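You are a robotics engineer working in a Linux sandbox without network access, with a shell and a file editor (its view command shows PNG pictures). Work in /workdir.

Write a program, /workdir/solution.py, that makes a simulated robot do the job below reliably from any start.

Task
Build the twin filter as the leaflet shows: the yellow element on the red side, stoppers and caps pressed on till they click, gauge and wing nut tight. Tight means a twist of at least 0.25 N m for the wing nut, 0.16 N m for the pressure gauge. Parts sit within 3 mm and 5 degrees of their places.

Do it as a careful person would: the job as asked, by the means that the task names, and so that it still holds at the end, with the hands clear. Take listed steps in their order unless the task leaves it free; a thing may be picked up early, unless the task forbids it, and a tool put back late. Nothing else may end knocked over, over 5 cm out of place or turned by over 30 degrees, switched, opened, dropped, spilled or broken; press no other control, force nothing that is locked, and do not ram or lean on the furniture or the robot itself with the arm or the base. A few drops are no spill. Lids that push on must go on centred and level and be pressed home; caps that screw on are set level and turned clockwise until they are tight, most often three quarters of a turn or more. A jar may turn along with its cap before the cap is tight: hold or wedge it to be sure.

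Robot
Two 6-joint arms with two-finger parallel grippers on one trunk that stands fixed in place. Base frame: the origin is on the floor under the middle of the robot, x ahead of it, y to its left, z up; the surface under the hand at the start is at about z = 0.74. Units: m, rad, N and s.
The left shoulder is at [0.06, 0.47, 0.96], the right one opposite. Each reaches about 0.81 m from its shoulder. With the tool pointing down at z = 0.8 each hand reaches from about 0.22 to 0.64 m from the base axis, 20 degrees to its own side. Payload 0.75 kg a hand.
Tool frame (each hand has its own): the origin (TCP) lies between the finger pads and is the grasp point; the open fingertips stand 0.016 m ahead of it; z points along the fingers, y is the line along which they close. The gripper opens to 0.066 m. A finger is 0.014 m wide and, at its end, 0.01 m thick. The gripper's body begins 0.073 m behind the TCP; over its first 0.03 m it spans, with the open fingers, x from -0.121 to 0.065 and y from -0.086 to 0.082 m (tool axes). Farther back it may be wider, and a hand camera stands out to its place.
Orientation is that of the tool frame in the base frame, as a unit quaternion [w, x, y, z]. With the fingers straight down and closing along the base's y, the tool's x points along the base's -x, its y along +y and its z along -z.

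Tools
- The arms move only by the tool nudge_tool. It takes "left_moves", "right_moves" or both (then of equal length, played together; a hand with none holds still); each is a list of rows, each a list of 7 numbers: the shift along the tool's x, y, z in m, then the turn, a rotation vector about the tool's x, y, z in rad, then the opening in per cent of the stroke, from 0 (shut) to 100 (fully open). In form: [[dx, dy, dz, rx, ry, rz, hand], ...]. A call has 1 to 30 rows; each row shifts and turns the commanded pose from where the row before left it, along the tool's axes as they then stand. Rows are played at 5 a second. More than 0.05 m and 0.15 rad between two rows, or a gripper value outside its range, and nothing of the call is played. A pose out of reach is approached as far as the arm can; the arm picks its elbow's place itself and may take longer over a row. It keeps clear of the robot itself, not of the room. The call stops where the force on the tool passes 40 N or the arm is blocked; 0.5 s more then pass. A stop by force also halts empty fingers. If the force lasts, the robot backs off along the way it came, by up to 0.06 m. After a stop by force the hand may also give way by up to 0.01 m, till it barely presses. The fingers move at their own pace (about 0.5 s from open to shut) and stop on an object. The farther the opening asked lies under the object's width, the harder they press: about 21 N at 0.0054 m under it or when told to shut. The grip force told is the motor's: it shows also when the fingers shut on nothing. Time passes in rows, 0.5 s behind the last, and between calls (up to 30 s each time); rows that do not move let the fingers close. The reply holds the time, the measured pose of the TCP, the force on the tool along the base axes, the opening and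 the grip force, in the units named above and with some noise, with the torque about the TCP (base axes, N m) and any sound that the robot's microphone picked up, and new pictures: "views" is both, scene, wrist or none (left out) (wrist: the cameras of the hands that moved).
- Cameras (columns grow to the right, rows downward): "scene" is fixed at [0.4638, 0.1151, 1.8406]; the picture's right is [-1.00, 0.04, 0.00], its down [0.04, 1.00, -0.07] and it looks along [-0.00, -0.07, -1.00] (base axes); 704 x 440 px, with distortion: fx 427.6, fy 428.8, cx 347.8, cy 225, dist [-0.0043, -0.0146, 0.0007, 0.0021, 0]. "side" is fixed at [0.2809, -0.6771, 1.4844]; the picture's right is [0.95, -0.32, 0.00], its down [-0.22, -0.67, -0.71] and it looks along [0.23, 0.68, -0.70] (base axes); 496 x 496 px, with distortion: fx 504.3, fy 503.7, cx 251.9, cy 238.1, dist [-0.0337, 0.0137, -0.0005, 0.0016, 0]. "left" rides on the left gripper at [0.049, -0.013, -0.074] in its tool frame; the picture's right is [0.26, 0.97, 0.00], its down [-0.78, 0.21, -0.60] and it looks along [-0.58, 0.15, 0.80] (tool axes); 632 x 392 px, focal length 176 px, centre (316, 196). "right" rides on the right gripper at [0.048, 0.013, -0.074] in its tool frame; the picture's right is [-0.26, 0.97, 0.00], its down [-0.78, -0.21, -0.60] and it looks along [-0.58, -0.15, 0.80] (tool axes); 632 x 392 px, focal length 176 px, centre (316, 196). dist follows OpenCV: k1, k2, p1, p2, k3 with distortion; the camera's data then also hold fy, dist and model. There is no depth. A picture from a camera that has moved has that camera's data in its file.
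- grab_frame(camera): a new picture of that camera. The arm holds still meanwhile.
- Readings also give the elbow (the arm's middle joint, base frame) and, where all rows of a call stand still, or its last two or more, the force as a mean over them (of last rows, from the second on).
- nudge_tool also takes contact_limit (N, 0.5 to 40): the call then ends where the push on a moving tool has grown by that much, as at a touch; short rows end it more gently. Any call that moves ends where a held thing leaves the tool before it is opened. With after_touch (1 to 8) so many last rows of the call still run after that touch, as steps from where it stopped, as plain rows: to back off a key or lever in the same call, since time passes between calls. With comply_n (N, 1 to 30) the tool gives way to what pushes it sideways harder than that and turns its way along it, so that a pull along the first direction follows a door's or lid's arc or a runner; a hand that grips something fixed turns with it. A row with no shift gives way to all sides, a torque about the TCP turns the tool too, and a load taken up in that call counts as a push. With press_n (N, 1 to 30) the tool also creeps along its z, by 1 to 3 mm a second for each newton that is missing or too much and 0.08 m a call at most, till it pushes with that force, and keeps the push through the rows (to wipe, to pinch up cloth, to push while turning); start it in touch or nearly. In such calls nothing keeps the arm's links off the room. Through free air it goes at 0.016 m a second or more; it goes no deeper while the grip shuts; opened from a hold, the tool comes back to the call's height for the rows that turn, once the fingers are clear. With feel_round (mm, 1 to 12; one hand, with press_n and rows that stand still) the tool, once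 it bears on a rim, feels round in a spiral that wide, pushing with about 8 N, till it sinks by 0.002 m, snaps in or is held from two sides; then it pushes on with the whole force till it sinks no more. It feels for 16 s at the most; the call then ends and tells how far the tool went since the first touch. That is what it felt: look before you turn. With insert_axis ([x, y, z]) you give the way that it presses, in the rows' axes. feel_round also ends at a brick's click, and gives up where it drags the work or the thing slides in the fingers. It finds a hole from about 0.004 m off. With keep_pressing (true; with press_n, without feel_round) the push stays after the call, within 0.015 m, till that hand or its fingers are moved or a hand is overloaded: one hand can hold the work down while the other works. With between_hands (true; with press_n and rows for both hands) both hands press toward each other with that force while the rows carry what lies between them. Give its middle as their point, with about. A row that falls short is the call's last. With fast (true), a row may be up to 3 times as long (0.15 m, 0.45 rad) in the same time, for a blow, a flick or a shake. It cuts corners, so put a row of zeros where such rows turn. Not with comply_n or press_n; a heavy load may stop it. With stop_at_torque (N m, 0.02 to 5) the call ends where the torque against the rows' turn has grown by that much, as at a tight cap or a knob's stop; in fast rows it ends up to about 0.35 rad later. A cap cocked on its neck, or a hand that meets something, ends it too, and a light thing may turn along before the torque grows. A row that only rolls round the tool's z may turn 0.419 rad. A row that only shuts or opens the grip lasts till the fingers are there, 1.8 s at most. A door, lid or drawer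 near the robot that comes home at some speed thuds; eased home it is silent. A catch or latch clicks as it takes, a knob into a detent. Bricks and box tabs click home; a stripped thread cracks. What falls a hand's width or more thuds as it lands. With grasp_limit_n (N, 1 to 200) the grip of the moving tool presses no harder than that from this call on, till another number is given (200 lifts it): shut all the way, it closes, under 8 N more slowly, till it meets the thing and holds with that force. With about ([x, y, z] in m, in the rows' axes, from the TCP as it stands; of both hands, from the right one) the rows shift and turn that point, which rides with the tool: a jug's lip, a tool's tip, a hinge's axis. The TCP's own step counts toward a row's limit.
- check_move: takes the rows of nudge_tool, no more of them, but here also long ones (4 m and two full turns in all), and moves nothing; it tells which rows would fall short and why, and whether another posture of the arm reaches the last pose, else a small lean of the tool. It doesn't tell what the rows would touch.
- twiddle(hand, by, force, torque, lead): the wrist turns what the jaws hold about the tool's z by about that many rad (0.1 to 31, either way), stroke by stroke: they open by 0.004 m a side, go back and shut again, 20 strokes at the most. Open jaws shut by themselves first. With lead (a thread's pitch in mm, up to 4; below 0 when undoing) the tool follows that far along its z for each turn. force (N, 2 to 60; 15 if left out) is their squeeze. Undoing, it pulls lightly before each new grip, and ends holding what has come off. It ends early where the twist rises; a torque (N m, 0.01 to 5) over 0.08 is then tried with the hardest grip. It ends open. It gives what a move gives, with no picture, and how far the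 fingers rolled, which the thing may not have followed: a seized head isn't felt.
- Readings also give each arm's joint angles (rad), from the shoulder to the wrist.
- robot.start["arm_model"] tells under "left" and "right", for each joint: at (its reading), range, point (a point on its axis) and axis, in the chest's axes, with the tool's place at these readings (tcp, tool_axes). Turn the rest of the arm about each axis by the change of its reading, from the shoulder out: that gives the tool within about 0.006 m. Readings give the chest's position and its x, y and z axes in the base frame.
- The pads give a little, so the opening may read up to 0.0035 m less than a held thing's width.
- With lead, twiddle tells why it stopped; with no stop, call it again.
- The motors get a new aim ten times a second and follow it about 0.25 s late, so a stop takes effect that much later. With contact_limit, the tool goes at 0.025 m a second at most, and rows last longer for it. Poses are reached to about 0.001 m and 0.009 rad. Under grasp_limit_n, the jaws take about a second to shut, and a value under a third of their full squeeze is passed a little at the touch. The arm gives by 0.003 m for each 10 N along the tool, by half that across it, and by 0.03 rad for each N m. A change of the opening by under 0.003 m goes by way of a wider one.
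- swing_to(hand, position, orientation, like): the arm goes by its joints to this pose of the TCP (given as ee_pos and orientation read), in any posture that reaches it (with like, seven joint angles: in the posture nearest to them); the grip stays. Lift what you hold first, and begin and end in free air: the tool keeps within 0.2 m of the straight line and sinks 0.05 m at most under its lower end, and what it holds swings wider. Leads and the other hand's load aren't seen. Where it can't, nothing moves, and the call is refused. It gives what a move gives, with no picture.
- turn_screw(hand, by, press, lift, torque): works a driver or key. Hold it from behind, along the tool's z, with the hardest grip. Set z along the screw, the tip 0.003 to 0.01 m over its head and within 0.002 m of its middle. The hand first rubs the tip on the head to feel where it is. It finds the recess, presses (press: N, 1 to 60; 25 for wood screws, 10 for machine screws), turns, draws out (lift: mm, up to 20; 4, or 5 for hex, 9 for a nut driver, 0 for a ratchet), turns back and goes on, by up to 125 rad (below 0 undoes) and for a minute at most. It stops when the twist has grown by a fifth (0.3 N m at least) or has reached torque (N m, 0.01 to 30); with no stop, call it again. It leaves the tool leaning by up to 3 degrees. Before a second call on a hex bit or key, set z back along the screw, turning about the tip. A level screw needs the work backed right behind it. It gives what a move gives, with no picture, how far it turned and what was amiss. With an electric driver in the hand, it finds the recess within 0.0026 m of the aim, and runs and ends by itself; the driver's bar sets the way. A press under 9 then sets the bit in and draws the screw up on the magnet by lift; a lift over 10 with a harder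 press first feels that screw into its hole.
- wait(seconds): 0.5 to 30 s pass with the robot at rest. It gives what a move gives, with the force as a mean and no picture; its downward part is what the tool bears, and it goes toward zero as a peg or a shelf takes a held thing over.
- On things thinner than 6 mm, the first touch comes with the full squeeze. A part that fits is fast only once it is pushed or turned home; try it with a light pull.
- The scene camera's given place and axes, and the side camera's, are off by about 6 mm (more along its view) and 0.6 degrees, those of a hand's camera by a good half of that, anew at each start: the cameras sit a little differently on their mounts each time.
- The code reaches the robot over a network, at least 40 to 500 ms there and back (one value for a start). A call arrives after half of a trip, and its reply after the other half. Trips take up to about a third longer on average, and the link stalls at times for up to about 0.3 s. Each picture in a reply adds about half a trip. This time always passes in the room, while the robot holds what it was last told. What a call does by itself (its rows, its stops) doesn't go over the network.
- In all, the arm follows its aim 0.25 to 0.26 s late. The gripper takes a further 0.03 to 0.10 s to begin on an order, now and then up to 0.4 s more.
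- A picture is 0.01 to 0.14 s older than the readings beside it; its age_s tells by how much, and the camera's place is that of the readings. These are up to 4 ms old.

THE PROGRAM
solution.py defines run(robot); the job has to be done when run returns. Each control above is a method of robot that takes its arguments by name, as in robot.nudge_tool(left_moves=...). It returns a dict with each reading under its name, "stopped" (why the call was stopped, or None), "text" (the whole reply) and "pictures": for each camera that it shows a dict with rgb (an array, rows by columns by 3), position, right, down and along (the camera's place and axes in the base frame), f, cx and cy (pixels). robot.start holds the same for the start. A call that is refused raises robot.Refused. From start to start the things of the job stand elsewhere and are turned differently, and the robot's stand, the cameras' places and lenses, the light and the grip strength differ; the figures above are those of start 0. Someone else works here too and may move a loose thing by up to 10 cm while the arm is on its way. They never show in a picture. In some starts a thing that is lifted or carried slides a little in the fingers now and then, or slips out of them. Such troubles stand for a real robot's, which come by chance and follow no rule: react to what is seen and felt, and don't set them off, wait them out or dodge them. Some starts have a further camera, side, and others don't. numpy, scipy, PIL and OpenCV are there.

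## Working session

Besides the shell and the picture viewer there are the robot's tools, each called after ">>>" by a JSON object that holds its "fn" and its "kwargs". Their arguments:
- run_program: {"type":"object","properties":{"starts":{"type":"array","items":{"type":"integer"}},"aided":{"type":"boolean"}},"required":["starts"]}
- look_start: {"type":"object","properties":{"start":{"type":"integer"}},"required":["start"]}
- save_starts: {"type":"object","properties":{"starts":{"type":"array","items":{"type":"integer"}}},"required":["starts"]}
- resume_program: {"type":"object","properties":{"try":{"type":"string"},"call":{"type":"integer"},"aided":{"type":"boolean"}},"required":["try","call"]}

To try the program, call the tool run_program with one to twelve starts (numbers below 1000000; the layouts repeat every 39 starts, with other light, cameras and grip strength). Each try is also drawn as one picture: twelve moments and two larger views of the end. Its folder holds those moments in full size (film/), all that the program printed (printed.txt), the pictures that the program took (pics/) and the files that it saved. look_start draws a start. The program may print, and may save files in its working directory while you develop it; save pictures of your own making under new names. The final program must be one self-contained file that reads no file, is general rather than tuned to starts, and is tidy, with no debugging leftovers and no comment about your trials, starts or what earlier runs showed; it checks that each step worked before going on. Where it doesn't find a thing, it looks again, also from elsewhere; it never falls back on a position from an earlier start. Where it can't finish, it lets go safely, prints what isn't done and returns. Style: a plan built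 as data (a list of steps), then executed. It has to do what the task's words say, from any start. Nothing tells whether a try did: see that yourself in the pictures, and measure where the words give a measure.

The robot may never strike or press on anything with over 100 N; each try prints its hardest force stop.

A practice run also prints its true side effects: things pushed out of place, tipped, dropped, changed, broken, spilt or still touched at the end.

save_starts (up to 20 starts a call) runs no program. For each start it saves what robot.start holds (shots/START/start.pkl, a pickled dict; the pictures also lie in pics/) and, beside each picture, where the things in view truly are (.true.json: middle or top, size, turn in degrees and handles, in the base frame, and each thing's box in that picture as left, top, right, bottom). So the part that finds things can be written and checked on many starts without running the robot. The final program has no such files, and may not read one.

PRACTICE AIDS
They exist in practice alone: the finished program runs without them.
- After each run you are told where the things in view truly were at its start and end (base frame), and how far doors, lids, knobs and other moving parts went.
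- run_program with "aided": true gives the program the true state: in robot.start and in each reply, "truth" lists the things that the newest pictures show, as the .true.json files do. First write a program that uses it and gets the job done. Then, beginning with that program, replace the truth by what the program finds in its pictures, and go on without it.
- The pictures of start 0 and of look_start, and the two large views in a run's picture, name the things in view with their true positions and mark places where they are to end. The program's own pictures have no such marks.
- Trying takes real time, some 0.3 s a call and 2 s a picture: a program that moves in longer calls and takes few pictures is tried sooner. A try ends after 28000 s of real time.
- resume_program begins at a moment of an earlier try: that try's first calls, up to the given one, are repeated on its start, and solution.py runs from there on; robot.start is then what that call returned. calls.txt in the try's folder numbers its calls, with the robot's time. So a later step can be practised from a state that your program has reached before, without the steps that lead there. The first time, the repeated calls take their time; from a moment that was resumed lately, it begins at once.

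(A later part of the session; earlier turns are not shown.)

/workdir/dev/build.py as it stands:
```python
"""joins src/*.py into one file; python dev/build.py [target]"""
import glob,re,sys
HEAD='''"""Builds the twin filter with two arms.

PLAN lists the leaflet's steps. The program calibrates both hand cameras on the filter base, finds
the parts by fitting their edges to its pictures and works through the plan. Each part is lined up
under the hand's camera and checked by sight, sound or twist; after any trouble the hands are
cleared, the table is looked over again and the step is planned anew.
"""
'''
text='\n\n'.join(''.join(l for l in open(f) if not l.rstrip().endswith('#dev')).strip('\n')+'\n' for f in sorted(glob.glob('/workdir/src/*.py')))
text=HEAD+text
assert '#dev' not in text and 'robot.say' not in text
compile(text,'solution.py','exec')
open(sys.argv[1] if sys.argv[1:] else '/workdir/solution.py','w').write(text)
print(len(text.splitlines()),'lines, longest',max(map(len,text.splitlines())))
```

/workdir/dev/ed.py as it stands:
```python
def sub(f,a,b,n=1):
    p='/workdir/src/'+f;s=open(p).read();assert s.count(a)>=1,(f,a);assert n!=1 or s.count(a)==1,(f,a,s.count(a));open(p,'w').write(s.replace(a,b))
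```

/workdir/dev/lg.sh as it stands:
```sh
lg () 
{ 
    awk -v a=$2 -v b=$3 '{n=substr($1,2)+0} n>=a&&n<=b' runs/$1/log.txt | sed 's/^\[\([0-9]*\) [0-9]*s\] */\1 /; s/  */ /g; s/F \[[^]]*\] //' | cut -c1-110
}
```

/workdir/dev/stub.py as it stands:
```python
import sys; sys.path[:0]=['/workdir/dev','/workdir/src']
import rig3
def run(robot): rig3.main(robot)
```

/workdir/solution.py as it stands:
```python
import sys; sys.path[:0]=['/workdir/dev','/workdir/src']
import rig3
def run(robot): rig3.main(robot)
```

>>> {"fn": "run_program", "kwargs": {"starts": [16,35,2,18,29,37,24,9,27,12], "aided": true}}

```text
start 16: the program ran to its end; ended at 4063 s after 2469 calls; force stops 0; side effects: none; picture: runs/013_start16/film.png
truly, at the start (base frame, m): filter base middle [0.364, -0.034, 0.832], turned -101.0 degrees; seal ring middle [0.428, 0.311, 0.748], turned 100.0 degrees; yellow filter element middle [0.529, -0.11, 0.777], turned 93.0 degrees; polished tube middle [0.52, -0.04, 0.797], turned -43.0 degrees; tube lid middle [0.509, -0.31, 0.755], turned -136.0 degrees; seal ring middle [0.541, 0.138, 0.742], turned -158.0 degrees; white filter element middle [0.578, 0.317, 0.777], turned -59.0 degrees; polished tube middle [0.63, -0.366, 0.797], turned 90.0 degrees; tube lid middle [0.597, -0.267, 0.755], turned 166.0 degrees; blue yoke middle [0.554, -0.194, 0.746], turned 178.0 degrees; green stopper middle [0.301, 0.331, 0.753], turned 179.0 degrees; red port cap middle [0.615, -0.122, 0.749], turned 62.0 degrees; green stopper middle [0.6, 0.21, 0.753], turned 92.0 degrees; blue port cap middle [0.444, -0.445, 0.749], turned 178.0 degrees; wing nut middle [0.365, -0.458, 0.753], turned 148.0 degrees; pressure gauge middle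 [0.398, -0.316, 0.766], turned 116.0 degrees
truly, at the end (base frame, m): filter base middle [0.386, -0.03, 0.832], turned -95.0 degrees; seal ring middle [0.408, 0.026, 0.772], turned -42.0 degrees; yellow filter element middle [0.409, 0.025, 0.824], turned 86.0 degrees; polished tube middle [0.52, -0.04, 0.797], turned -43.0 degrees; tube lid middle [0.509, -0.31, 0.755], turned -136.0 degrees; seal ring middle [0.409, -0.097, 0.783], turned -138.0 degrees; white filter element middle [0.413, 0.476, 0.777], turned -123.0 degrees; polished tube middle [0.63, -0.366, 0.797], turned 90.0 degrees; tube lid middle [0.597, -0.267, 0.755], turned 166.0 degrees; blue yoke middle [0.554, -0.194, 0.746], turned 178.0 degrees; green stopper middle [0.301, 0.331, 0.753], turned 179.0 degrees; red port cap middle [0.357, 0.054, 0.782], turned 27.0 degrees; green stopper middle [0.6, 0.21, 0.753], turned 92.0 degrees; blue port cap middle [0.343, -0.109, 0.782], turned -86.0 degrees; wing nut middle [0.365, -0.458, 0.753], turned 148.0 degrees; pressure gauge middle [0.35, -0.027, 0.792], turned -56.0 degrees
Trying again: the blue port cap is not where it was.
Trying again: the white filter element does not go on.
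Trying again: the white filter element does not go on.
Trying again: the white filter element does not go on.
Trying again: the white filter element does not go on.
Trying again: the white filter element does not go on.
Trying again: the white filter element does not go on.
Trying again: the white filter element does not go on.
Trying again: the white filter element does not go on.
Trying again: the white filter element does not go on.
Trying again: the white filter element does not go on.
Trying again: the white filter element does not go on.
Trying again: the white filter element does not go on.
Not done: set the white element on the blue side.
Not done: press a stopper into the yellow element.
Not done: press a stopper into the white element.
Not done: set a tube on the red side.
Not done: set a tube on the blue side.
Not done: put a lid on the red side.
Not done: put a lid on the blue side.
Not done: lay the yoke over the rod and the lids.
Not done: screw on the wing nut.

start 35: the program ran to its end; ended at 2670 s after 1429 calls; force stops 0; side effects: none; picture: runs/013_start35/film.png
truly, at the start (base frame, m): filter base middle [0.433, -0.007, 0.832], turned -92.0 degrees; seal ring middle [0.294, 0.112, 0.742], turned -72.0 degrees; yellow filter element middle [0.63, -0.018, 0.777], turned 17.0 degrees; polished tube middle [0.64, 0.084, 0.797], turned 37.0 degrees; tube lid middle [0.511, -0.225, 0.755], turned -84.0 degrees; seal ring middle [0.601, 0.306, 0.742], turned 174.0 degrees; white filter element middle [0.564, -0.068, 0.777], turned 165.0 degrees; polished tube middle [0.562, -0.138, 0.797], turned -82.0 degrees; tube lid middle [0.559, -0.363, 0.755], turned 1.0 degrees; blue yoke middle [0.432, -0.292, 0.765],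 turned -76.0 degrees; green stopper middle [0.443, 0.181, 0.753], turned 109.0 degrees; red port cap middle [0.443, -0.407, 0.749], turned -75.0 degrees; green stopper middle [0.554, 0.186, 0.753], turned -168.0 degrees; blue port cap middle [0.668, -0.2, 0.749], turned -123.0 degrees; wing nut middle [0.279, -0.333, 0.753], turned -14.0 degrees; pressure gauge middle [0.283, -0.169, 0.757], turned -81.0 degrees
truly, at the end (base frame, m): filter base middle [0.417, -0.011, 0.832], turned -91.0 degrees; seal ring middle [0.437, 0.047, 0.772], turned -151.0 degrees; yellow filter element middle [0.437, 0.047, 0.824], turned -19.0 degrees; polished tube middle [0.434, -0.069, 0.832], turned -113.0 degrees; tube lid middle [0.438, 0.047, 0.897], turned 13.0 degrees; seal ring middle [0.434, -0.07, 0.772], turned 115.0 degrees; white filter element middle [0.433, -0.069, 0.824], turned -91.0 degrees; polished tube middle [0.437, 0.046, 0.832], turned -25.0 degrees; tube lid middle [0.434, -0.069, 0.897], turned 29.0 degrees; blue yoke middle [0.436, -0.01, 0.908], turned 88.0 degrees; green stopper middle [0.437, 0.047, 0.865], turned 101.0 degrees; red port cap middle [0.384, 0.072, 0.782], turned -162.0 degrees; green stopper middle [0.433, -0.069, 0.865], turned 148.0 degrees; blue port cap middle [0.379, -0.092, 0.782], turned 159.0 degrees; wing nut middle [0.435, -0.011, 0.927], turned -137.0 degrees; pressure gauge middle [0.381, -0.01, 0.792], turned 68.0 degrees
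Trying again: the green stopper is not where it was.
Trying again: the base is not where it was.
The twin filter is built.

start 2: the program ran to its end; ended at 2113 s after 1090 calls; force stops 0; side effects: none; picture: runs/013_start2/film.png
truly, at the start (base frame, m): filter base middle [0.369, 0.02, 0.832], turned -89.0 degrees; seal ring middle [0.5, 0.03, 0.742], turned -148.0 degrees; yellow filter element middle [0.483, 0.292, 0.777], turned 46.0 degrees; polished tube middle [0.451, 0.202, 0.797], turned 46.0 degrees; tube lid middle [0.533, -0.192, 0.755], turned -20.0 degrees; seal ring middle [0.227, 0.047, 0.742], turned 39.0 degrees; white filter element middle [0.5, 0.115, 0.777], turned 98.0 degrees; polished tube middle [0.468, -0.317, 0.797], turned 153.0 degrees; tube lid middle [0.536, -0.418, 0.755], turned 95.0 degrees; blue yoke middle [0.33, -0.206, 0.765], turned -175.0 degrees; green stopper middle [0.212, 0.196, 0.754], turned -118.0 degrees; red port cap middle [0.598, -0.016, 0.749], turned 157.0 degrees; green stopper middle [0.595, 0.161, 0.753], turned 37.0 degrees; blue port cap middle [0.545, -0.337, 0.749], turned 179.0 degrees; wing nut middle [0.226, -0.299, 0.753], turned -59.0 degrees; pressure gauge middle [0.253, -0.082, 0.757], turned -24.0 degrees
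truly, at the end (base frame, m): filter base middle [0.365, 0.02, 0.832], turned -88.0 degrees; seal ring middle [0.386, -0.037, 0.772], turned -72.0 degrees; yellow filter element middle [0.381, 0.079, 0.824], turned 2.0 degrees; polished tube middle [0.382, 0.078, 0.832], turned 33.0 degrees; tube lid middle [0.385, -0.037, 0.897], turned 28.0 degrees; seal ring middle [0.381, 0.079, 0.772], turned -167.0 degrees; white filter element middle [0.385, -0.038, 0.824], turned 84.0 degrees; polished tube middle [0.385, -0.037, 0.832], turned -146.0 degrees; tube lid middle [0.381, 0.079, 0.897], turned 66.0 degrees; blue yoke middle [0.383, 0.02, 0.908], turned -88.0 degrees; green stopper middle [0.385, -0.038, 0.865], turned 10.0 degrees; red port cap middle [0.326, 0.1, 0.782], turned 143.0 degrees; green stopper middle [0.381, 0.079, 0.865], turned 15.0 degrees; blue port cap middle [0.332, -0.064, 0.782], turned -41.0 degrees; wing nut middle [0.383, 0.02, 0.927], turned 141.0 degrees; pressure gauge middle [0.329, 0.018, 0.792], turned 178.0 degrees
The twin filter is built.

start 18: the program ran to its end; ended at 2155 s after 1177 calls; force stops 0; side effects: none; picture: runs/013_start18/film.png
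truly, at the start (base frame, m): filter base middle [0.372, -0.011, 0.832], turned -37.0 degrees; seal ring middle [0.359, 0.203, 0.756], turned -124.0 degrees; yellow filter element middle [0.515, 0.202, 0.777], turned -27.0 degrees; polished tube middle [0.617, 0.165, 0.797], turned -10.0 degrees; tube lid middle [0.525, -0.211, 0.755], turned -21.0 degrees; seal ring middle [0.453, 0.387, 0.742], turned -69.0 degrees; white filter element middle [0.306, 0.356, 0.777], turned -93.0 degrees; polished tube middle [0.585, -0.022, 0.797], turned 87.0 degrees; tube lid middle [0.658, -0.225, 0.755], turned 116.0 degrees; blue yoke middle [0.425, -0.445, 0.746], turned 141.0 degrees; green stopper middle [0.5, 0.312, 0.753], turned 101.0 degrees; red port cap middle [0.626, -0.324, 0.749], turned -33.0 degrees; green stopper middle [0.56, 0.273, 0.753], turned 95.0 degrees; blue port cap middle [0.433, -0.411, 0.752], turned 169.0 degrees; wing nut middle [0.314, -0.368, 0.762], turned 135.0 degrees; pressure gauge middle [0.298, -0.25, 0.766], turned 112.0 degrees
truly, at the end (base frame, m): filter base middle [0.366, -0.029, 0.832], turned -42.0 degrees; seal ring middle [0.335, 0.023, 0.772], turned 83.0 degrees; yellow filter element middle [0.335, 0.023, 0.824], turned -54.0 degrees; polished tube middle [0.335, 0.024, 0.832], turned -38.0 degrees; tube lid middle [0.336, 0.024, 0.897], turned 27.0 degrees; seal ring middle [0.422, -0.054, 0.772], turned -83.0 degrees; white filter element middle [0.421, -0.054, 0.824], turned 1.0 degrees; polished tube middle [0.422, -0.054, 0.832], turned 129.0 degrees; tube lid middle [0.422, -0.053, 0.897], turned 164.0 degrees; blue yoke middle [0.379, -0.014, 0.908], turned -42.0 degrees; green stopper middle [0.335, 0.023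, 0.865], turned 86.0 degrees; red port cap middle [0.281, 0.0, 0.782], turned 23.0 degrees; green stopper middle [0.421, -0.054, 0.865], turned 23.0 degrees; blue port cap middle [0.403, -0.11, 0.782], turned -26.0 degrees; wing nut middle [0.378, -0.015, 0.927], turned 165.0 degrees; pressure gauge middle [0.342, -0.055, 0.792], turned 25.0 degrees
Trying again: the blue port cap lies the other way up.
Trying again: the blue port cap lies the other way up.
The twin filter is built.

start 29: the program crashed; ended at 2114 s after 1000 calls; force stops 0; side effects: none; picture: runs/013_start29/film.png
truly, at the start (base frame, m): filter base middle [0.398, 0.015, 0.832], turned -89.0 degrees; seal ring middle [0.575, 0.318, 0.742], turned -31.0 degrees; yellow filter element middle [0.594, 0.166, 0.777], turned 46.0 degrees; polished tube middle [0.56, 0.084, 0.797], turned -113.0 degrees; tube lid middle [0.533, -0.177, 0.755], turned -68.0 degrees; seal ring middle [0.348, 0.385, 0.742], turned -139.0 degrees; white filter element middle [0.499, 0.239, 0.777], turned -47.0 degrees; polished tube middle [0.528, -0.039, 0.797], turned -152.0 degrees; tube lid middle [0.537, -0.387, 0.755], turned 10.0 degrees; blue yoke middle [0.389, -0.358, 0.755], turned -78.0 degrees; green stopper middle [0.524, 0.173, 0.753], turned 150.0 degrees; red port cap middle [0.612, -0.017, 0.749], turned -108.0 degrees; green stopper middle [0.279, -0.046, 0.753], turned -106.0 degrees; blue port cap middle [0.617, -0.221, 0.749], turned 139.0 degrees; wing nut middle [0.312, -0.405, 0.749], turned 171.0 degrees; pressure gauge middle [0.516, -0.271, 0.757], turned -71.0 degrees
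truly, at the end (base frame, m): filter base middle [0.382, 0.03, 0.832], turned -91.0 degrees; seal ring middle [0.401, 0.088, 0.772], turned -31.0 degrees; yellow filter element middle [0.402, 0.088, 0.824], turned 0.0 degrees; polished tube middle [0.459, 0.029, 0.785], turned -83.0 degrees; tube lid middle [0.533, -0.177, 0.755], turned -68.0 degrees; seal ring middle [0.398, -0.028, 0.772], turned 115.0 degrees; white filter element middle [0.398, -0.028, 0.824], turned -78.0 degrees; polished tube middle [0.402, 0.088, 0.832], turned 176.0 degrees; tube lid middle [0.537, -0.387, 0.755], turned 10.0 degrees; blue yoke middle [0.389, -0.358, 0.755], turned -78.0 degrees; green stopper middle [0.402, 0.088, 0.865], turned 140.0 degrees; red port cap middle [0.348, 0.113, 0.782], turned -112.0 degrees; green stopper middle [0.398, -0.028, 0.865], turned -107.0 degrees; blue port cap middle [0.344, -0.051, 0.782], turned -126.0 degrees; wing nut middle [0.312, -0.405, 0.749], turned 171.0 degrees; pressure gauge middle [0.346, 0.031, 0.792], turned -163.0 degrees
Trying again: the base is not where it was.
Trying again: the left arm was stopped: stopped in row 11 (left hand): the held thing left the tool; the commanded pose is now the measured one.
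Trying again: no hand can get at the polished tube.
Trying again: no hand can get at the polished tube.
Trying again: no hand can get at the polished tube.
Trying again: no hand can get at the polished tube.
Trying again: no hand can get at the polished tube.
Trying again: no hand can get at the polished tube.
Trying again: no hand can get at the polished tube.
Trying again: no hand can get at the polished tube.
Trying again: no hand can get at the polished tube.
Trying again: no hand can get at the polished tube.
Trying again: no hand can get at the polished tube.
Trying again: no hand can get at the polished tube.
Traceback (most recent call last):
  File "/workdir/src/l_job.py", line 160, in run
    self.work_on(step)
    ~~~~~~~~~~~~^^^^^^
  File "/workdir/src/l_job.py", line 99, in work_on
    raise Lost(f"no hand can get at the {step.kind.name}")
c_arm.Lost: no hand can get at the polished tube

During handling of the above exception, another exception occurred:

Traceback (most recent call last):
  File "solution.py", line 3, in run
    def run(robot): rig3.main(robot)
                    ~~~~~~~~~^^^^^^^
  File "/workdir/dev/rig3.py", line 120, in main
    try: l_job.run(P)
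         ~~~~~~~~~^^^
  File "/workdir/src/l_job.py", line 174, in run
    job.run()
    ~~~~~~~^^
  File "/workdir/src/l_job.py", line 164, in run
    cell.robot.say('TROUBLE', trouble)  #dev
    ~~~~~~~~~~~~~~^^^^^^^^^^^^^^^^^^^^
  File "/workdir/dev/rig3.py", line 68, in say
    if s.troubles==s.most: s.troubles+=1;raise RuntimeError('too many troubles')
                                         ^^^^^^^^^^^^^^^^^^^^^^^^^^^^^^^^^^^^^^^
RuntimeError: too many troubles

start 37: the program ran to its end; ended at 1247 s after 623 calls; force stops 0; side effects: none; picture: runs/013_start37/film.png
truly, at the start (base frame, m): filter base middle [0.408, -0.166, 0.832], turned -91.0 degrees; seal ring middle [0.444, 0.228, 0.742], turned 115.0 degrees; yellow filter element middle [0.295, -0.19, 0.777], turned -16.0 degrees; polished tube middle [0.55, -0.146, 0.797], turned 21.0 degrees; tube lid middle [0.648, -0.363, 0.755], turned -10.0 degrees; seal ring middle [0.574, 0.079, 0.742], turned 98.0 degrees; white filter element middle [0.388, 0.303, 0.777], turned -108.0 degrees; polished tube middle [0.49, -0.391, 0.797], turned -77.0 degrees; tube lid middle [0.4, -0.599, 0.755], turned -74.0 degrees; blue yoke middle [0.59, -0.272, 0.76], turned -10.0 degrees; green stopper middle [0.459, 0.015, 0.753], turned 115.0 degrees; red port cap middle [0.642, -0.177, 0.749], turned 23.0 degrees; green stopper middle [0.548, 0.148, 0.753], turned 88.0 degrees; blue port cap middle [0.562, -0.258, 0.749], turned -178.0 degrees; wing nut middle [0.292, -0.494, 0.756], turned 165.0 degrees; pressure gauge middle [0.631, -0.455, 0.757], turned -174.0 degrees
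truly, at the end (base frame, m): filter base middle [0.412, -0.168, 0.832], turned -91.0 degrees; seal ring middle [0.444, 0.228, 0.742], turned 115.0 degrees; yellow filter element middle [0.295, -0.19, 0.777], turned -16.0 degrees; polished tube middle [0.576, -0.437, 0.797], turned 1.0 degrees; tube lid middle [0.571, -0.54, 0.755], turned -36.0 degrees; seal ring middle [0.574, 0.079, 0.742], turned 98.0 degrees; white filter element middle [0.388, 0.303, 0.777], turned -108.0 degrees; polished tube middle [0.49, -0.391, 0.797], turned -77.0 degrees; tube lid middle [0.4, -0.599, 0.755], turned -74.0 degrees; blue yoke middle [0.591, -0.273, 0.76], turned -10.0 degrees; green stopper middle [0.459, 0.015, 0.753], turned 115.0 degrees; red port cap middle [0.377, -0.085, 0.782], turned -75.0 degrees; green stopper middle [0.548, 0.148, 0.753], turned 88.0 degrees; blue port cap middle [0.562, -0.258, 0.749], turned -178.0 degrees; wing nut middle [0.292, -0.494, 0.756], turned 165.0 degrees; pressure gauge middle [0.376, -0.167, 0.792], turned 162.0 degrees
Trying again: the blue yoke seems to have moved.
Trying again: the tube lid is not where it was.
Not done: press the blue cap on the blue port.
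Not done: lay a seal ring on the red side.
Not done: lay a seal ring on the blue side.
Not done: set the yellow element on the red side.
Not done: set the white element on the blue side.
Not done: press a stopper into the yellow element.
Not done: press a stopper into the white element.
Not done: set a tube on the red side.
Not done: set a tube on the blue side.
Not done: put a lid on the red side.
Not done: put a lid on the blue side.
Not done: lay the yoke over the rod and the lids.
Not done: screw on the wing nut.

start 24: the program ran to its end; ended at 3083 s after 1395 calls; force stops 0; side effects: none; picture: runs/013_start24/film.png
truly, at the start (base frame, m): filter base middle [0.338, -0.153, 0.832], turned 59.0 degrees; seal ring middle [0.567, 0.005, 0.742], turned 109.0 degrees; yellow filter element middle [0.497, -0.024, 0.777], turned 7.0 degrees; polished tube middle [0.602, -0.111, 0.797], turned -160.0 degrees; tube lid middle [0.639, -0.47, 0.755], turned -51.0 degrees; seal ring middle [0.479, 0.161, 0.742], turned -147.0 degrees; white filter element middle [0.395, 0.245, 0.777], turned 104.0 degrees; polished tube middle [0.606, -0.221, 0.797], turned -23.0 degrees; tube lid middle [0.517, -0.49, 0.755], turned -79.0 degrees; blue yoke middle [0.535, -0.349, 0.753], turned 95.0 degrees; green stopper middle [0.328, 0.05, 0.763], turned 9.0 degrees; red port cap middle [0.565, -0.348, 0.749], turned 158.0 degrees; green stopper middle [0.335, 0.226, 0.753], turned -132.0 degrees; blue port cap middle [0.466, -0.43, 0.749], turned 92.0 degrees; wing nut middle [0.384, -0.573, 0.753], turned 73.0 degrees; pressure gauge middle [0.278, -0.438, 0.766], turned 77.0 degrees
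truly, at the end (base frame, m): filter base middle [0.241, -0.199, 0.832], turned 76.0 degrees; seal ring middle [0.238, -0.138, 0.772], turned -100.0 degrees; yellow filter element middle [0.209, -0.251, 0.824], turned 109.0 degrees; polished tube middle [0.238, -0.138, 0.832], turned 141.0 degrees; tube lid middle [0.238, -0.138, 0.897], turned 6.0 degrees; seal ring middle [0.209, -0.25, 0.772], turned -163.0 degrees; white filter element middle [0.237, -0.138, 0.824], turned 150.0 degrees; polished tube middle [0.209, -0.25, 0.832], turned 24.0 degrees; tube lid middle [0.21, -0.25, 0.897], turned 6.0 degrees; blue yoke middle [0.223, -0.194, 0.908], turned 76.0 degrees; green stopper middle [0.209, -0.251, 0.865], turned 1.0 degrees; red port cap middle [0.256, -0.287, 0.782], turned -146.0 degrees; green stopper middle [0.237, -0.138, 0.865], turned -22.0 degrees; blue port cap middle [0.295, -0.128, 0.782], turned 130.0 degrees; wing nut middle [0.223, -0.194, 0.927], turned 111.0 degrees; pressure gauge middle [0.276, -0.207, 0.792], turned 139.0 degrees
Trying again: the blue yoke seems to have moved.
Trying again: the right arm finds no free way.
Trying again: the seal ring does not sit in its place.
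Trying again: the right arm was stopped: stopped in row 9 (right hand): the held thing left the tool; the commanded pose is now the measured one.
Trying again: the right arm was stopped: stopped in row 7 (right hand): the held thing left the tool; the commanded pose is now the measured one.
Trying again: the yoke had to be pushed over.
Trying again: the yoke had to be pushed over.
Trying again: the yoke had to be pushed over.
Trying again: the yoke had to be pushed over.
Trying again: the yoke had to be pushed over.
The twin filter is built.

start 9: the program ran to its end; ended at 1359 s after 543 calls; force stops 0; side effects: none; picture: runs/013_start9/film.png
truly, at the start (base frame, m): filter base middle [0.383, -0.133, 0.832], turned -90.0 degrees; seal ring middle [0.28, 0.126, 0.748], turned -154.0 degrees; yellow filter element middle [0.594, -0.017, 0.777], turned -87.0 degrees; polished tube middle [0.524, -0.016, 0.797], turned -125.0 degrees; tube lid middle [0.533, -0.493, 0.755], turned 21.0 degrees; seal ring middle [0.245, 0.223, 0.742], turned 18.0 degrees; white filter element middle [0.261, -0.042, 0.777], turned 39.0 degrees; polished tube middle [0.566, -0.158, 0.797], turned -109.0 degrees; tube lid middle [0.678, -0.424, 0.755], turned 1.0 degrees; blue yoke middle [0.545, -0.355, 0.757], turned 104.0 degrees; green stopper middle [0.224, -0.145, 0.753], turned -180.0 degrees; red port cap middle [0.544, -0.297, 0.749], turned -63.0 degrees; green stopper middle [0.524, 0.167, 0.753], turned -129.0 degrees; blue port cap middle [0.297, -0.543, 0.749], turned 157.0 degrees; wing nut middle [0.22, -0.36, 0.753], turned -101.0 degrees; pressure gauge middle [0.494, -0.19, 0.757], turned 93.0 degrees
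truly, at the end (base frame, m): filter base middle [0.384, -0.135, 0.832], turned -90.0 degrees; seal ring middle [0.28, 0.126, 0.748], turned -154.0 degrees; yellow filter element middle [0.594, -0.017, 0.777], turned -87.0 degrees; polished tube middle [0.524, -0.016, 0.797], turned -125.0 degrees; tube lid middle [0.533, -0.493, 0.755], turned 21.0 degrees; seal ring middle [0.245, 0.223, 0.742], turned 18.0 degrees; white filter element middle [0.261, -0.042, 0.777], turned 39.0 degrees; polished tube middle [0.566, -0.158, 0.797], turned -109.0 degrees; tube lid middle [0.678, -0.424, 0.755], turned 1.0 degrees; blue yoke middle [0.545, -0.355, 0.757], turned 104.0 degrees; green stopper middle [0.224, -0.145, 0.753], turned -180.0 degrees; red port cap middle [0.544, -0.297, 0.749], turned -63.0 degrees; green stopper middle [0.524, 0.167, 0.753], turned -129.0 degrees; blue port cap middle [0.297, -0.543, 0.749], turned 157.0 degrees; wing nut middle [0.22, -0.36, 0.753], turned -101.0 degrees; pressure gauge middle [0.348, -0.135, 0.792], turned 37.0 degrees
Trying again: the jaws did not close on the red port cap.
Trying again: the jaws did not close on the red port cap.
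Trying again: the jaws did not close on the red port cap.
Trying again: the jaws did not close on the red port cap.
Trying again: the jaws did not close on the red port cap.
Trying again: the jaws did not close on the red port cap.
Trying again: the jaws did not close on the red port cap.
Trying again: no hand can get at the red port cap.
Trying again: no hand can get at the red port cap.
Trying again: no hand can get at the red port cap.
Trying again: no hand can get at the red port cap.
Trying again: no hand can get at the red port cap.
Not done: press the red cap on the red port.
Not done: press the blue cap on the blue port.
Not done: lay a seal ring on the red side.
Not done: lay a seal ring on the blue side.
Not done: set the yellow element on the red side.
Not done: set the white element on the blue side.
Not done: press a stopper into the yellow element.
Not done: press a stopper into the white element.
Not done: set a tube on the red side.
Not done: set a tube on the blue side.
Not done: put a lid on the red side.
Not done: put a lid on the blue side.
Not done: lay the yoke over the rod and the lids.
Not done: screw on the wing nut.

start 27: the program ran to its end; ended at 2377 s after 1367 calls; force stops 1, the hardest at 40 N; side effects: none; picture: runs/013_start27/film.png
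truly, at the start (base frame, m): filter base middle [0.386, 0.033, 0.832], turned -89.0 degrees; seal ring middle [0.443, 0.396, 0.742], turned -90.0 degrees; yellow filter element middle [0.587, 0.302, 0.777], turned 54.0 degrees; polished tube middle [0.577, 0.144, 0.797], turned -62.0 degrees; tube lid middle [0.688, -0.218, 0.755], turned 71.0 degrees; seal ring middle [0.345, 0.288, 0.76], turned -93.0 degrees; white filter element middle [0.328, 0.196, 0.777], turned -135.0 degrees; polished tube middle [0.583, 0.228, 0.797], turned 67.0 degrees; tube lid middle [0.479, -0.305, 0.755], turned -131.0 degrees; blue yoke middle [0.544, 0.027, 0.746], turned 139.0 degrees; green stopper middle [0.364, 0.412, 0.762], turned -1.0 degrees; red port cap middle [0.606, 0.015, 0.749], turned -100.0 degrees; green stopper middle [0.447, 0.261, 0.753], turned -135.0 degrees; blue port cap middle [0.226, -0.054, 0.749], turned 148.0 degrees; wing nut middle [0.245, 0.031, 0.753], turned 44.0 degrees; pressure gauge middle [0.473, -0.198, 0.757], turned 145.0 degrees
truly, at the end (base frame, m): filter base middle [0.378, 0.029, 0.832], turned -89.0 degrees; seal ring middle [0.397, -0.028, 0.772], turned 29.0 degrees; yellow filter element middle [0.395, 0.087, 0.824], turned 56.0 degrees; polished tube middle [0.395, 0.087, 0.832], turned -136.0 degrees; tube lid middle [0.398, -0.028, 0.897], turned 87.0 degrees; seal ring middle [0.395, 0.087, 0.772], turned -61.0 degrees; white filter element middle [0.398, -0.028, 0.824], turned 150.0 degrees; polished tube middle [0.398, -0.028, 0.832], turned 25.0 degrees; tube lid middle [0.395, 0.088, 0.897], turned 171.0 degrees; blue yoke middle [0.396, 0.029, 0.908], turned 91.0 degrees; green stopper middle [0.398, -0.028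, 0.865], turned -25.0 degrees; red port cap middle [0.34, 0.11, 0.782], turned 173.0 degrees; green stopper middle [0.395, 0.087, 0.865], turned -167.0 degrees; blue port cap middle [0.344, -0.054, 0.782], turned 76.0 degrees; wing nut middle [0.396, 0.029, 0.927], turned -123.0 degrees; pressure gauge middle [0.342, 0.028, 0.792], turned -94.0 degrees
Trying again: the left arm was stopped: stopped in row 5 (left hand): the force on the tool passed its limit at 40 N (the readings are from after the stop); the commanded pose is now the measured one.
Standing back: the left arm was stopped: stopped in row 9 (left hand): the arm was blocked; the commanded pose is now the measured one.
Trying again: the white filter element is not where it was.
Trying again: the green stopper cannot be fitted as it is held.
Trying again: the left arm was stopped: stopped in row 1 (left hand): the held thing left the tool; the commanded pose is now the measured one.
The twin filter is built.

start 12: the program ran to its end; ended at 2523 s after 1375 calls; force stops 0; side effects: none; picture: runs/013_start12/film.png
truly, at the start (base frame, m): filter base middle [0.416, 0.094, 0.832], turned -88.0 degrees; seal ring middle [0.487, 0.312, 0.742], turned 90.0 degrees; yellow filter element middle [0.535, 0.429, 0.777], turned 19.0 degrees; polished tube middle [0.286, 0.049, 0.797], turned 130.0 degrees; tube lid middle [0.561, -0.169, 0.755], turned 156.0 degrees; seal ring middle [0.403, 0.482, 0.742], turned 31.0 degrees; white filter element middle [0.61, 0.209, 0.777], turned -151.0 degrees; polished tube middle [0.572, 0.299, 0.797], turned -8.0 degrees; tube lid middle [0.566, 0.028, 0.755], turned 43.0 degrees; blue yoke middle [0.33, -0.083, 0.755], turned -165.0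 degrees; green stopper middle [0.325, 0.473, 0.753], turned -59.0 degrees; red port cap middle [0.557, 0.209, 0.749], turned -107.0 degrees; green stopper middle [0.27, 0.363, 0.754], turned -83.0 degrees; blue port cap middle [0.351, -0.34, 0.749], turned -173.0 degrees; wing nut middle [0.445, -0.302, 0.753], turned 49.0 degrees; pressure gauge middle [0.317, -0.182, 0.766], turned 148.0 degrees
truly, at the end (base frame, m): filter base middle [0.389, 0.108, 0.832], turned -94.0 degrees; seal ring middle [0.411, 0.164, 0.772], turned 95.0 degrees; yellow filter element middle [0.411, 0.164, 0.824], turned -46.0 degrees; polished tube middle [0.412, 0.164, 0.832], turned 175.0 degrees; tube lid middle [0.403, 0.049, 0.897], turned -178.0 degrees; seal ring middle [0.402, 0.048, 0.772], turned 159.0 degrees; white filter element middle [0.402, 0.049, 0.824], turned -112.0 degrees; polished tube middle [0.402, 0.049, 0.832], turned -57.0 degrees; tube lid middle [0.412, 0.163, 0.897], turned -5.0 degrees; blue yoke middle [0.406, 0.106, 0.908], turned -95.0 degrees; green stopper middle [0.411, 0.164, 0.865], turned -93.0 degrees; red port cap middle [0.359, 0.192, 0.782], turned 17.0 degrees; green stopper middle [0.402, 0.049, 0.865], turned -137.0 degrees; blue port cap middle [0.346, 0.029, 0.782], turned 92.0 degrees; wing nut middle [0.407, 0.106, 0.927], turned -64.0 degrees; pressure gauge middle [0.353, 0.11, 0.792], turned -23.0 degrees
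Trying again: the jaws did not close on the green stopper.
Trying again: the left arm was stopped: stopped in row 7 (left hand): the held thing left the tool; the commanded pose is now the measured one.
Trying again: the left arm was stopped: stopped in row 7 (left hand): the held thing left the tool; the commanded pose is now the measured one.
The twin filter is built.
```

```bash
cd /workdir; sort -k2 -n tmp/mon.txt | tail -2; grep -h END runs/013*/log.txt; source dev/lg.sh; grep -nE "MOVE|DONE|TROUBLE|STUCK" runs/013_start16/log.txt | cut -c1-150 | sed -n '8,34p'
```

```text
11:47:01 2030 1960 1.98
11:34:30 2142 1849 1.68
[1375 2523s] END cpu 147 rss 402
[2469 4063s] END cpu 226 rss 397
[1177 2155s] END cpu 109 rss 403
[1090 2113s] END cpu 115 rss 403
[1395 3083s] END cpu 179 rss 407
[1367 2377s] END cpu 150 rss 389
[1429 2670s] END cpu 127 rss 404
[623 1247s] END cpu 136 rss 404
[543 1359s] END cpu 161 rss 402
292:[367 792s] DONE press the blue cap on the blue port true [-0.6 -0.1  0.5] tilt 0 ([0.365, -0.035], -101.0)
293:[370 800s] MOVE lay a seal ring on the red side | left seal ring cost 1.0  cpu 53
352:[418 877s]   STUCK
371:[435 900s] DONE lay a seal ring on the red side true [-0.5  0.4 -0.3] tilt 0 ([0.365, -0.035], -101.0)
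372:[438 909s] MOVE lay a seal ring on the blue side | left seal ring cost 8.4 ('to', array([292., 112.])) cpu 60
386:[459 949s] DONE lay a seal ring on the blue side true [-116.5    0.4   -0.3] tilt 0 ([0.365, -0.035], -101.0)
387:[461 955s] MOVE lay a seal ring on the blue side | right seal ring cost 2.5  cpu 62
435:[501 1026s]   STUCK
463:[521 1054s]   STUCK
476:[531 1069s]   STUCK
493:[543 1087s]   STUCK
521:[563 1114s]   STUCK
552:[588 1149s] DONE lay a seal ring on the blue side true [ 2.8  9.6 10.7] tilt 24 ([0.385, -0.029], -95.0)
553:[591 1157s] MOVE set the yellow element on the red side | right yellow filter element cost 1.1  cpu 75
586:[625 1215s] DONE set the yellow element on the red side true [0.2 0.2 0.5] tilt 0 ([0.385, -0.029], -95.0)
587:[628 1225s] MOVE set the white element on the blue side | left white filter element cost 2.2  cpu 78
609:[651 1270s]   STUCK
640:[674 1300s]   STUCK
668:[695 1329s]   STUCK
694:[713 1354s]   STUCK
719:[732 1379s]   STUCK
747:[753 1408s]   STUCK
763:[766 1426s]   STUCK
764:[767 1428s] TROUBLE the white filter element does not go on
769:[781 1457s] MOVE set the white element on the blue side | left white filter element cost 2.0  cpu 90
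805:[815 1519s]   STUCK
831:[833 1543s]   STUCK
```

```bash
cd /workdir
source dev/lg.sh; lg 013_start16 480 590 | sed 's/tilt/t/; s/op [0-9.]*//' | cut -c1-100
```

```text
480 held 0.74 213 False [-0.2 0.1 -0.1 0.1 -0.4 -0. ] 
480 base 0.61 294 [-1.1 -0.5 -0.3 -0.1 0. 0.2]
480 hover [-0. 0.7 43.9] t 0.1  true [-0.4 0.5 43.7] tilt 0
481 to 39 [-0.1 0.4 39.2] t 0.1  
482 to 36 [ 0. 0. 36.1] t 0.3  
483 to 33 [ 0. -0.1 33.4] t 0.3  
484 to 30 [ 0.7 -0.4 31.4] t 0.2  
485 to 27 [ 1.2 -0.4 27.3] t 0.4  
486 to 24 [ 1. -0.4 25.1] t 0.3  
487 to 22 [ 1.8 -0.7 21.4] t 0.5  
488 held 0.71 213 False [-0.2 0.1 -0.2 0. -0.3 -0. ] 
488 base 0.66 189 [ 0.3 0.2 0.1 -0.1 -0. 0.4]
488 hover [ 1.9 -1.8 21.1] t 0.6  true [ 0.9 -1.3 20.7] tilt 1
490 held 0.73 213 False [-0.2 0.1 -0.1 0.1 -0.4 -0. ] 
490 base 0.64 199 [-0.4 -0.6 -0.8 -0.1 0. -0.1]
490 hover [-1.6 0.9 23.3] t 0.2  true [-2.6 1.1 22.7] tilt 0
492 held 0.70 213 False [-0.2 0.1 -0.2 0. -0.3 -0. ] 
492 base 0.66 189 [ 0.1 0.5 -0.2 -0.1 0. 0.1]
492 hover [ 1.1 -0.2 20.2] t 0.2  true [ 0.5 0.7 19.7] tilt 0
494 held 0.72 213 False [-0.2 0.1 -0.2 0.1 -0.4 -0. ] 
494 base 0.65 193 [ 0. 0.2 0.2 -0.1 0. -0. ]
494 hover [ 0.3 1. 20.9] t 0.3  true [-0.6 1.5 20.7] tilt 0
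496 held 0.71 213 False [-0.2 0.1 -0.2 0.1 -0.4 -0. ] 
496 base 0.64 190 [ 0.1 0.2 0.2 -0.1 -0. 0.1]
496 hover [-0.5 0.6 20.8] t 0.1  true [-1.6 1.3 20.7] tilt 0
497 to 16 [ 1.5 0.1 16.2] t 0.2  
498 to 13 [ 0.6 0.3 14.4] t 0.2  
499 to 10 [-0. 1.1 13.6] t 0.5  
500 to 7 [ 0.4 0.6 11.4] t 0.1  
501 to 4 [-0.3 0.6 10.3] t 0.2  
501 STUCK
503 held 0.67 212 SLID [ 0.4 0. -0.7 1.2 11.7 -0.7] 
503 base 0.64 200 [ 0.7 -0.5 -0.3 -0.1 0. -0.1]
503 hover [-0.5 -1.2 23.1] t 11.9  true [-1.4 0.3 22.7] tilt 12
505 held 0.69 212 False [-0.1 -0. 0.1 0.1 -0.2 -0.1] 
505 base 0.65 148 [ 0.6 -0.4 -0. 0. 0. -0.4]
505 hover [ 1.6 0.6 20.3] t 0.6  true [ 1.5 0.9 19.7] tilt 1
507 held 0.67 212 False [-0. -0. 0.1 0.1 0. -0.1] 
507 base 0.65 150 [-0.4 0.8 0.5 0.1 0. 0. ]
507 hover [ 1.5 -1.4 19.4] t 0.6  true [ 0.9 -1.3 18.7] tilt 1
509 held 0.70 212 False [-0.1 -0. 0.1 0.1 -0.1 -0.1] 
509 base 0.59 179 [ 0.5 -1. -0.4 0.1 0.1 -0. ]
509 hover [-1.7 0.8 23.9] t 0.4  true [-1.6 1.3 23.7] tilt 0
511 held 0.67 212 False [-0. -0. 0.1 0.1 0.1 -0. ] 
511 base 0.63 148 [-0.4 0.4 -0.3 0.1 0. -0.1]
511 hover [ 2.8 -0.3 19.9] t 0.2  true [ 2.7 0.1 19.7] tilt 0
513 held 0.68 212 False [-0.1 -0. 0.1 0.1 -0. -0.1] 
513 base 0.65 148 [ 0.1 -0.2 -0.2 0.1 0. -0. ]
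513 hover [ 1.5 -0.8 20.4] t 0.3  true [ 0.7 -0.3 19.7] tilt 1
515 held 0.69 212 False [-0.1 -0. 0.1 0.1 -0.1 -0.1] 
515 base 0.62 162 [ 0.4 -0.2 0. -0. 0. 0.1]
515 hover [-0.9 -0.2 21.7] t 0.2  true [-1.4 0.3 21.7] tilt 0
516 to 16 [-0.2 -0.9 16.2] t 0.4  
517 to 13 [-1.1 -0.3 13.9] t 0.2  
518 to 10 [-0.9 0.5 13.7] t 0.4  
519 to 7 [-0.7 1. 11.7] t 0.4  
520 to 4 [-0.5 0.8 7.8] t 0.5  
521 to 1 [-3.8 1.9 7.8] t 0.9  
521 STUCK
523 held 0.58 208 SLID [ 0.9 -0. -1.8 1.1 18.1 -1.3] 
523 base 0.59 169 [-1.6 0.3 -0.2 0.1 0.1 -0.5]
523 hover [-0.2 -0.5 21.7] t 18.4  true [ 0.2 1.7 20.7] tilt 18
525 held 0.62 207 False [-0.1 -0. 0.1 -0. 0.1 0. ] 
525 base 0.61 171 [0. 0.2 0.1 0.1 0.1 0. ]
525 hover [-0. -0.2 20.5] t 0.2  true [ 0.2 1.7 20.7] tilt 0
526 to 16 [-0. -0.2 15.4] t 0.1  
527 to 13 [-0.8 -0.8 13.4] t 0.2  
528 to 10 [-0.8 -0.4 13. ] t 0.1  
529 to 7 [-1. -0.4 10.2] t 0.3  
530 to 4 [-1.4 0.1 8.4] t 0.2  
531 to 1 [-1.9 0.2 8. ] t 0.7  
531 STUCK
533 held 0.68 187 SLID [ 3.9 0.3 -11.1 1.1 10.6 -2. ] 
533 base 0.56 192 [-1.5 -1.9 0.6 0.2 0.1 -0.4]
533 hover [ 3.3 -9.5 25.1] t 10.8  true [ 0.2 1.7 20.7] tilt 15
535 held 0.65 190 False [ 0.4 -0.1 -0.6 -0. 0.1 0.1] 
535 base 0.60 134 [ 0.5 -1.1 0.1 0.1 0. 0.1]
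535 hover [ 0.2 -0.7 21.8] t 0.1  true [-4. 12.1 19.7] tilt 4
537 held 0.62 190 False [ 0.3 0.1 -0.3 -0.2 0.1 0.4] 
537 base 0.62 137 [ 0.1 0.2 0.3 0.1 0. -0.1]
537 hover [-1. -1.5 17.9] t 0.6  true [-4.8 10.9 16.7] tilt 4
539 held 0.65 190 False [ 0.4 -0.1 -0.6 -0.1 0.1 0.1] 
539 base 0.59 129 [ 0.1 -0.2 -0.3 0.1 0.1 0.1]
539 hover [ 0.1 -0.8 21.7] t 0.2  true [-4. 12.1 19.7] tilt 4
540 to 16 [ 1.1 0.3 17.6] t 0.3  
541 to 13 [-1.2 1. 17.7] t 0.5  
542 to 10 [-1.4 0.8 15.2] t 0.5  
543 to 7 [-1.6 0.6 14.5] t 0.7  
543 STUCK
545 held 0.40 188 False [ 1.3 -0.8 0. 0.7 0.9 -1.5] 
545 base 0.58 130 [ 0.1 0.6 0.5 0.1 0.1 -0. ]
545 hover [-1.6 0.9 19.7] t 1.9  true [-5. 11.9 19.7] tilt 14
547 held 0.40 192 False [ 1.3 -0.7 -0.2 0.3 0.9 -0.7] 
547 base 0.58 125 [-0.4 -0.5 -0.4 0.1 0.1 0.2]
547 hover [-0.9 0. 23. ] t 1.0  true [-5. 11.9 22.7] tilt 12
549 held 0.48 191 SLID [10.3 0.3 -5.5 0.1 4.8 0.2] 
549 base 0.57 111 [-0.8 0. -0.2 -0.1 0.2 -0.2]
549 hover [ 2.3 -8.2 14.1] t 3.8  true [-1.9 11.5 19.7] tilt 12
551 held 0.43 191 False [ 0.3 -0.2 -0.6 -0.5 -0.1 0.7] 
551 base 0.57 123 [1.6 1. 0.6 0.2 0.1 0.5]
551 hover [ 2.2 -6.4 19. ] t 0.5  true [-3.5 14.2 24.7] tilt 9
553 held 0.38 191 False [-0.5 0.3 1.7 -0.1 -0.4 0.4] 
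553 base 0.55 134 [1.8 0.3 0.6 0.1 0.2 0.3]
553 hover [-0.2 -3.1 19.7] t 0.8  true [-4.1 14.1 26.7] tilt 9
555 held 0.37 191 False [-0. 0.3 0.7 -0.2 0.2 0.7] 
555 base 0.56 132 [ 0.7 -0.2 0.5 0. 0.2 0. ]
555 hover [-0.8 -4.5 20. ] t 1.1  true [-5.1 13.9 26.7] tilt 9
557 held 0.43 191 False [-0.6 -0. 1. -0.6 -0.3 1. ] 
557 base 0.53 128 [ 0.6 -0.3 0.1 -0. 0.2 0. ]
557 hover [-0.3 -3.1 21.8] t 0.6  true [-3.5 13.1 28.7] tilt 8
558 to 16 [-3. -1.8 18.7] t 0.1  
559 to 13 [-3.6 -1.6 16.4] t 0.7  
560 to 10 [-4.1 -2.1 12.7] t 0.5  
561 to 7 [-3.6 -1.5 11.1] t 0.5  
562 to 4 [-3.7 -1.2 7.9] t 0.7  
563 to 1 [-4.7 -0.5 8.1] t 0.9  
563 STUCK
565 held 0.38 191 False [ 0.1 -0.5 -0.9 -0.5 -0.7 0.4] 
565 base 0.54 140 [ 2.5 0.5 0.3 -0.2 0.1 0.5]
565 hover [ 2.6 -5.2 20.8] t 0.5  true [-3.3 14.1 27.7] tilt 10
567 held 0.44 194 SLID [ 5.7 -0.2 9. -1.1 6.2 1.8] 
567 base 0.56 108 [ 1.7 0.6 0.8 -0.3 0.5 0.1]
567 hover [-1.8 1.9 11.6] t 6.9  true [-3.9 14. 27.7] tilt 10
569 held 0.59 197 SLID [-9.4 1.1 -3.3 -1.9 -5. 3.8] 
569 base 0.53 147 [1. 0.6 0.5 0. 0.1 1.5]
569 hover [ 0.4 2.5 36. ] t 6.7  true [-0.9 14.5 43.7] tilt 4
571 held 0.36 187 False [-2.5 0.5 -1.1 0.5 0.8 -0.7] 
571 base 0.56 142 [2.5 1.3 0.4 0.1 0. 0.5]
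571 hover [-0.9 -3.1 25.5] t 1.4  true [-4.6 11.9 28.7] tilt 11
573 held 0.54 194 False [-0.4 -0.4 -0.8 0.2 -0.3 -0.6] 
573 base 0.54 154 [-0.8 -0.9 -0. 0.1 0. 0.5]
573 hover [-1.1 -1.3 22.1] t 1.4  true [-4.8 12.9 27.7] tilt 9
575 held 0.58 191 SLID [ 8.2 -0.3 -4.5 0.5 4.6 -1.4] 
575 base 0.59 132 [ 0.3 -0. 0.5 0. 0.1 0. ]
575 hover [ 1.5 -7.8 12.9] t 5.2  true [-4.8 12.9 24.7] tilt 11
577 held 0.51 190 SLID [ 5.3 -0.1 -4.7 -1. 2.6 1.5] 
577 base 0.53 151 [ 2. -0.5 0.4 -0.2 0.3 0.4]
577 hover [ 3.2 -9.8 14.2] t 3.2  true [-2.6 15.2 31.7] tilt 7
578 to 16 [ 0.2 -1.1 15.4] t 0.2  
579 to 13 [-0.2 0.3 15.3] t 0.3  
580 to 10 [-0.6 0.5 13. ] t 0.6  
581 to 7 [0. 0.7 8.6] t 0.4  
582 to 4 [-0. 0.5 3.6] t 0.4  
583 to 1 [0.9 1.3 1.2] t 0.2  
584 to -2 [0.3 0.4 0.7] t 0.4  
588 base 0.53 108 [ 5.6 3.2 0.3 -0.1 -0. 1.5]
588 inspect 0.52 37 False [-0.2 0.4 -1.1 -2.8 0.6 0. ]
588 DONE lay a seal ring on the blue side true [ 2.8 9.6 10.7] t 24 ([0.385, -0.029], -95.0)
```

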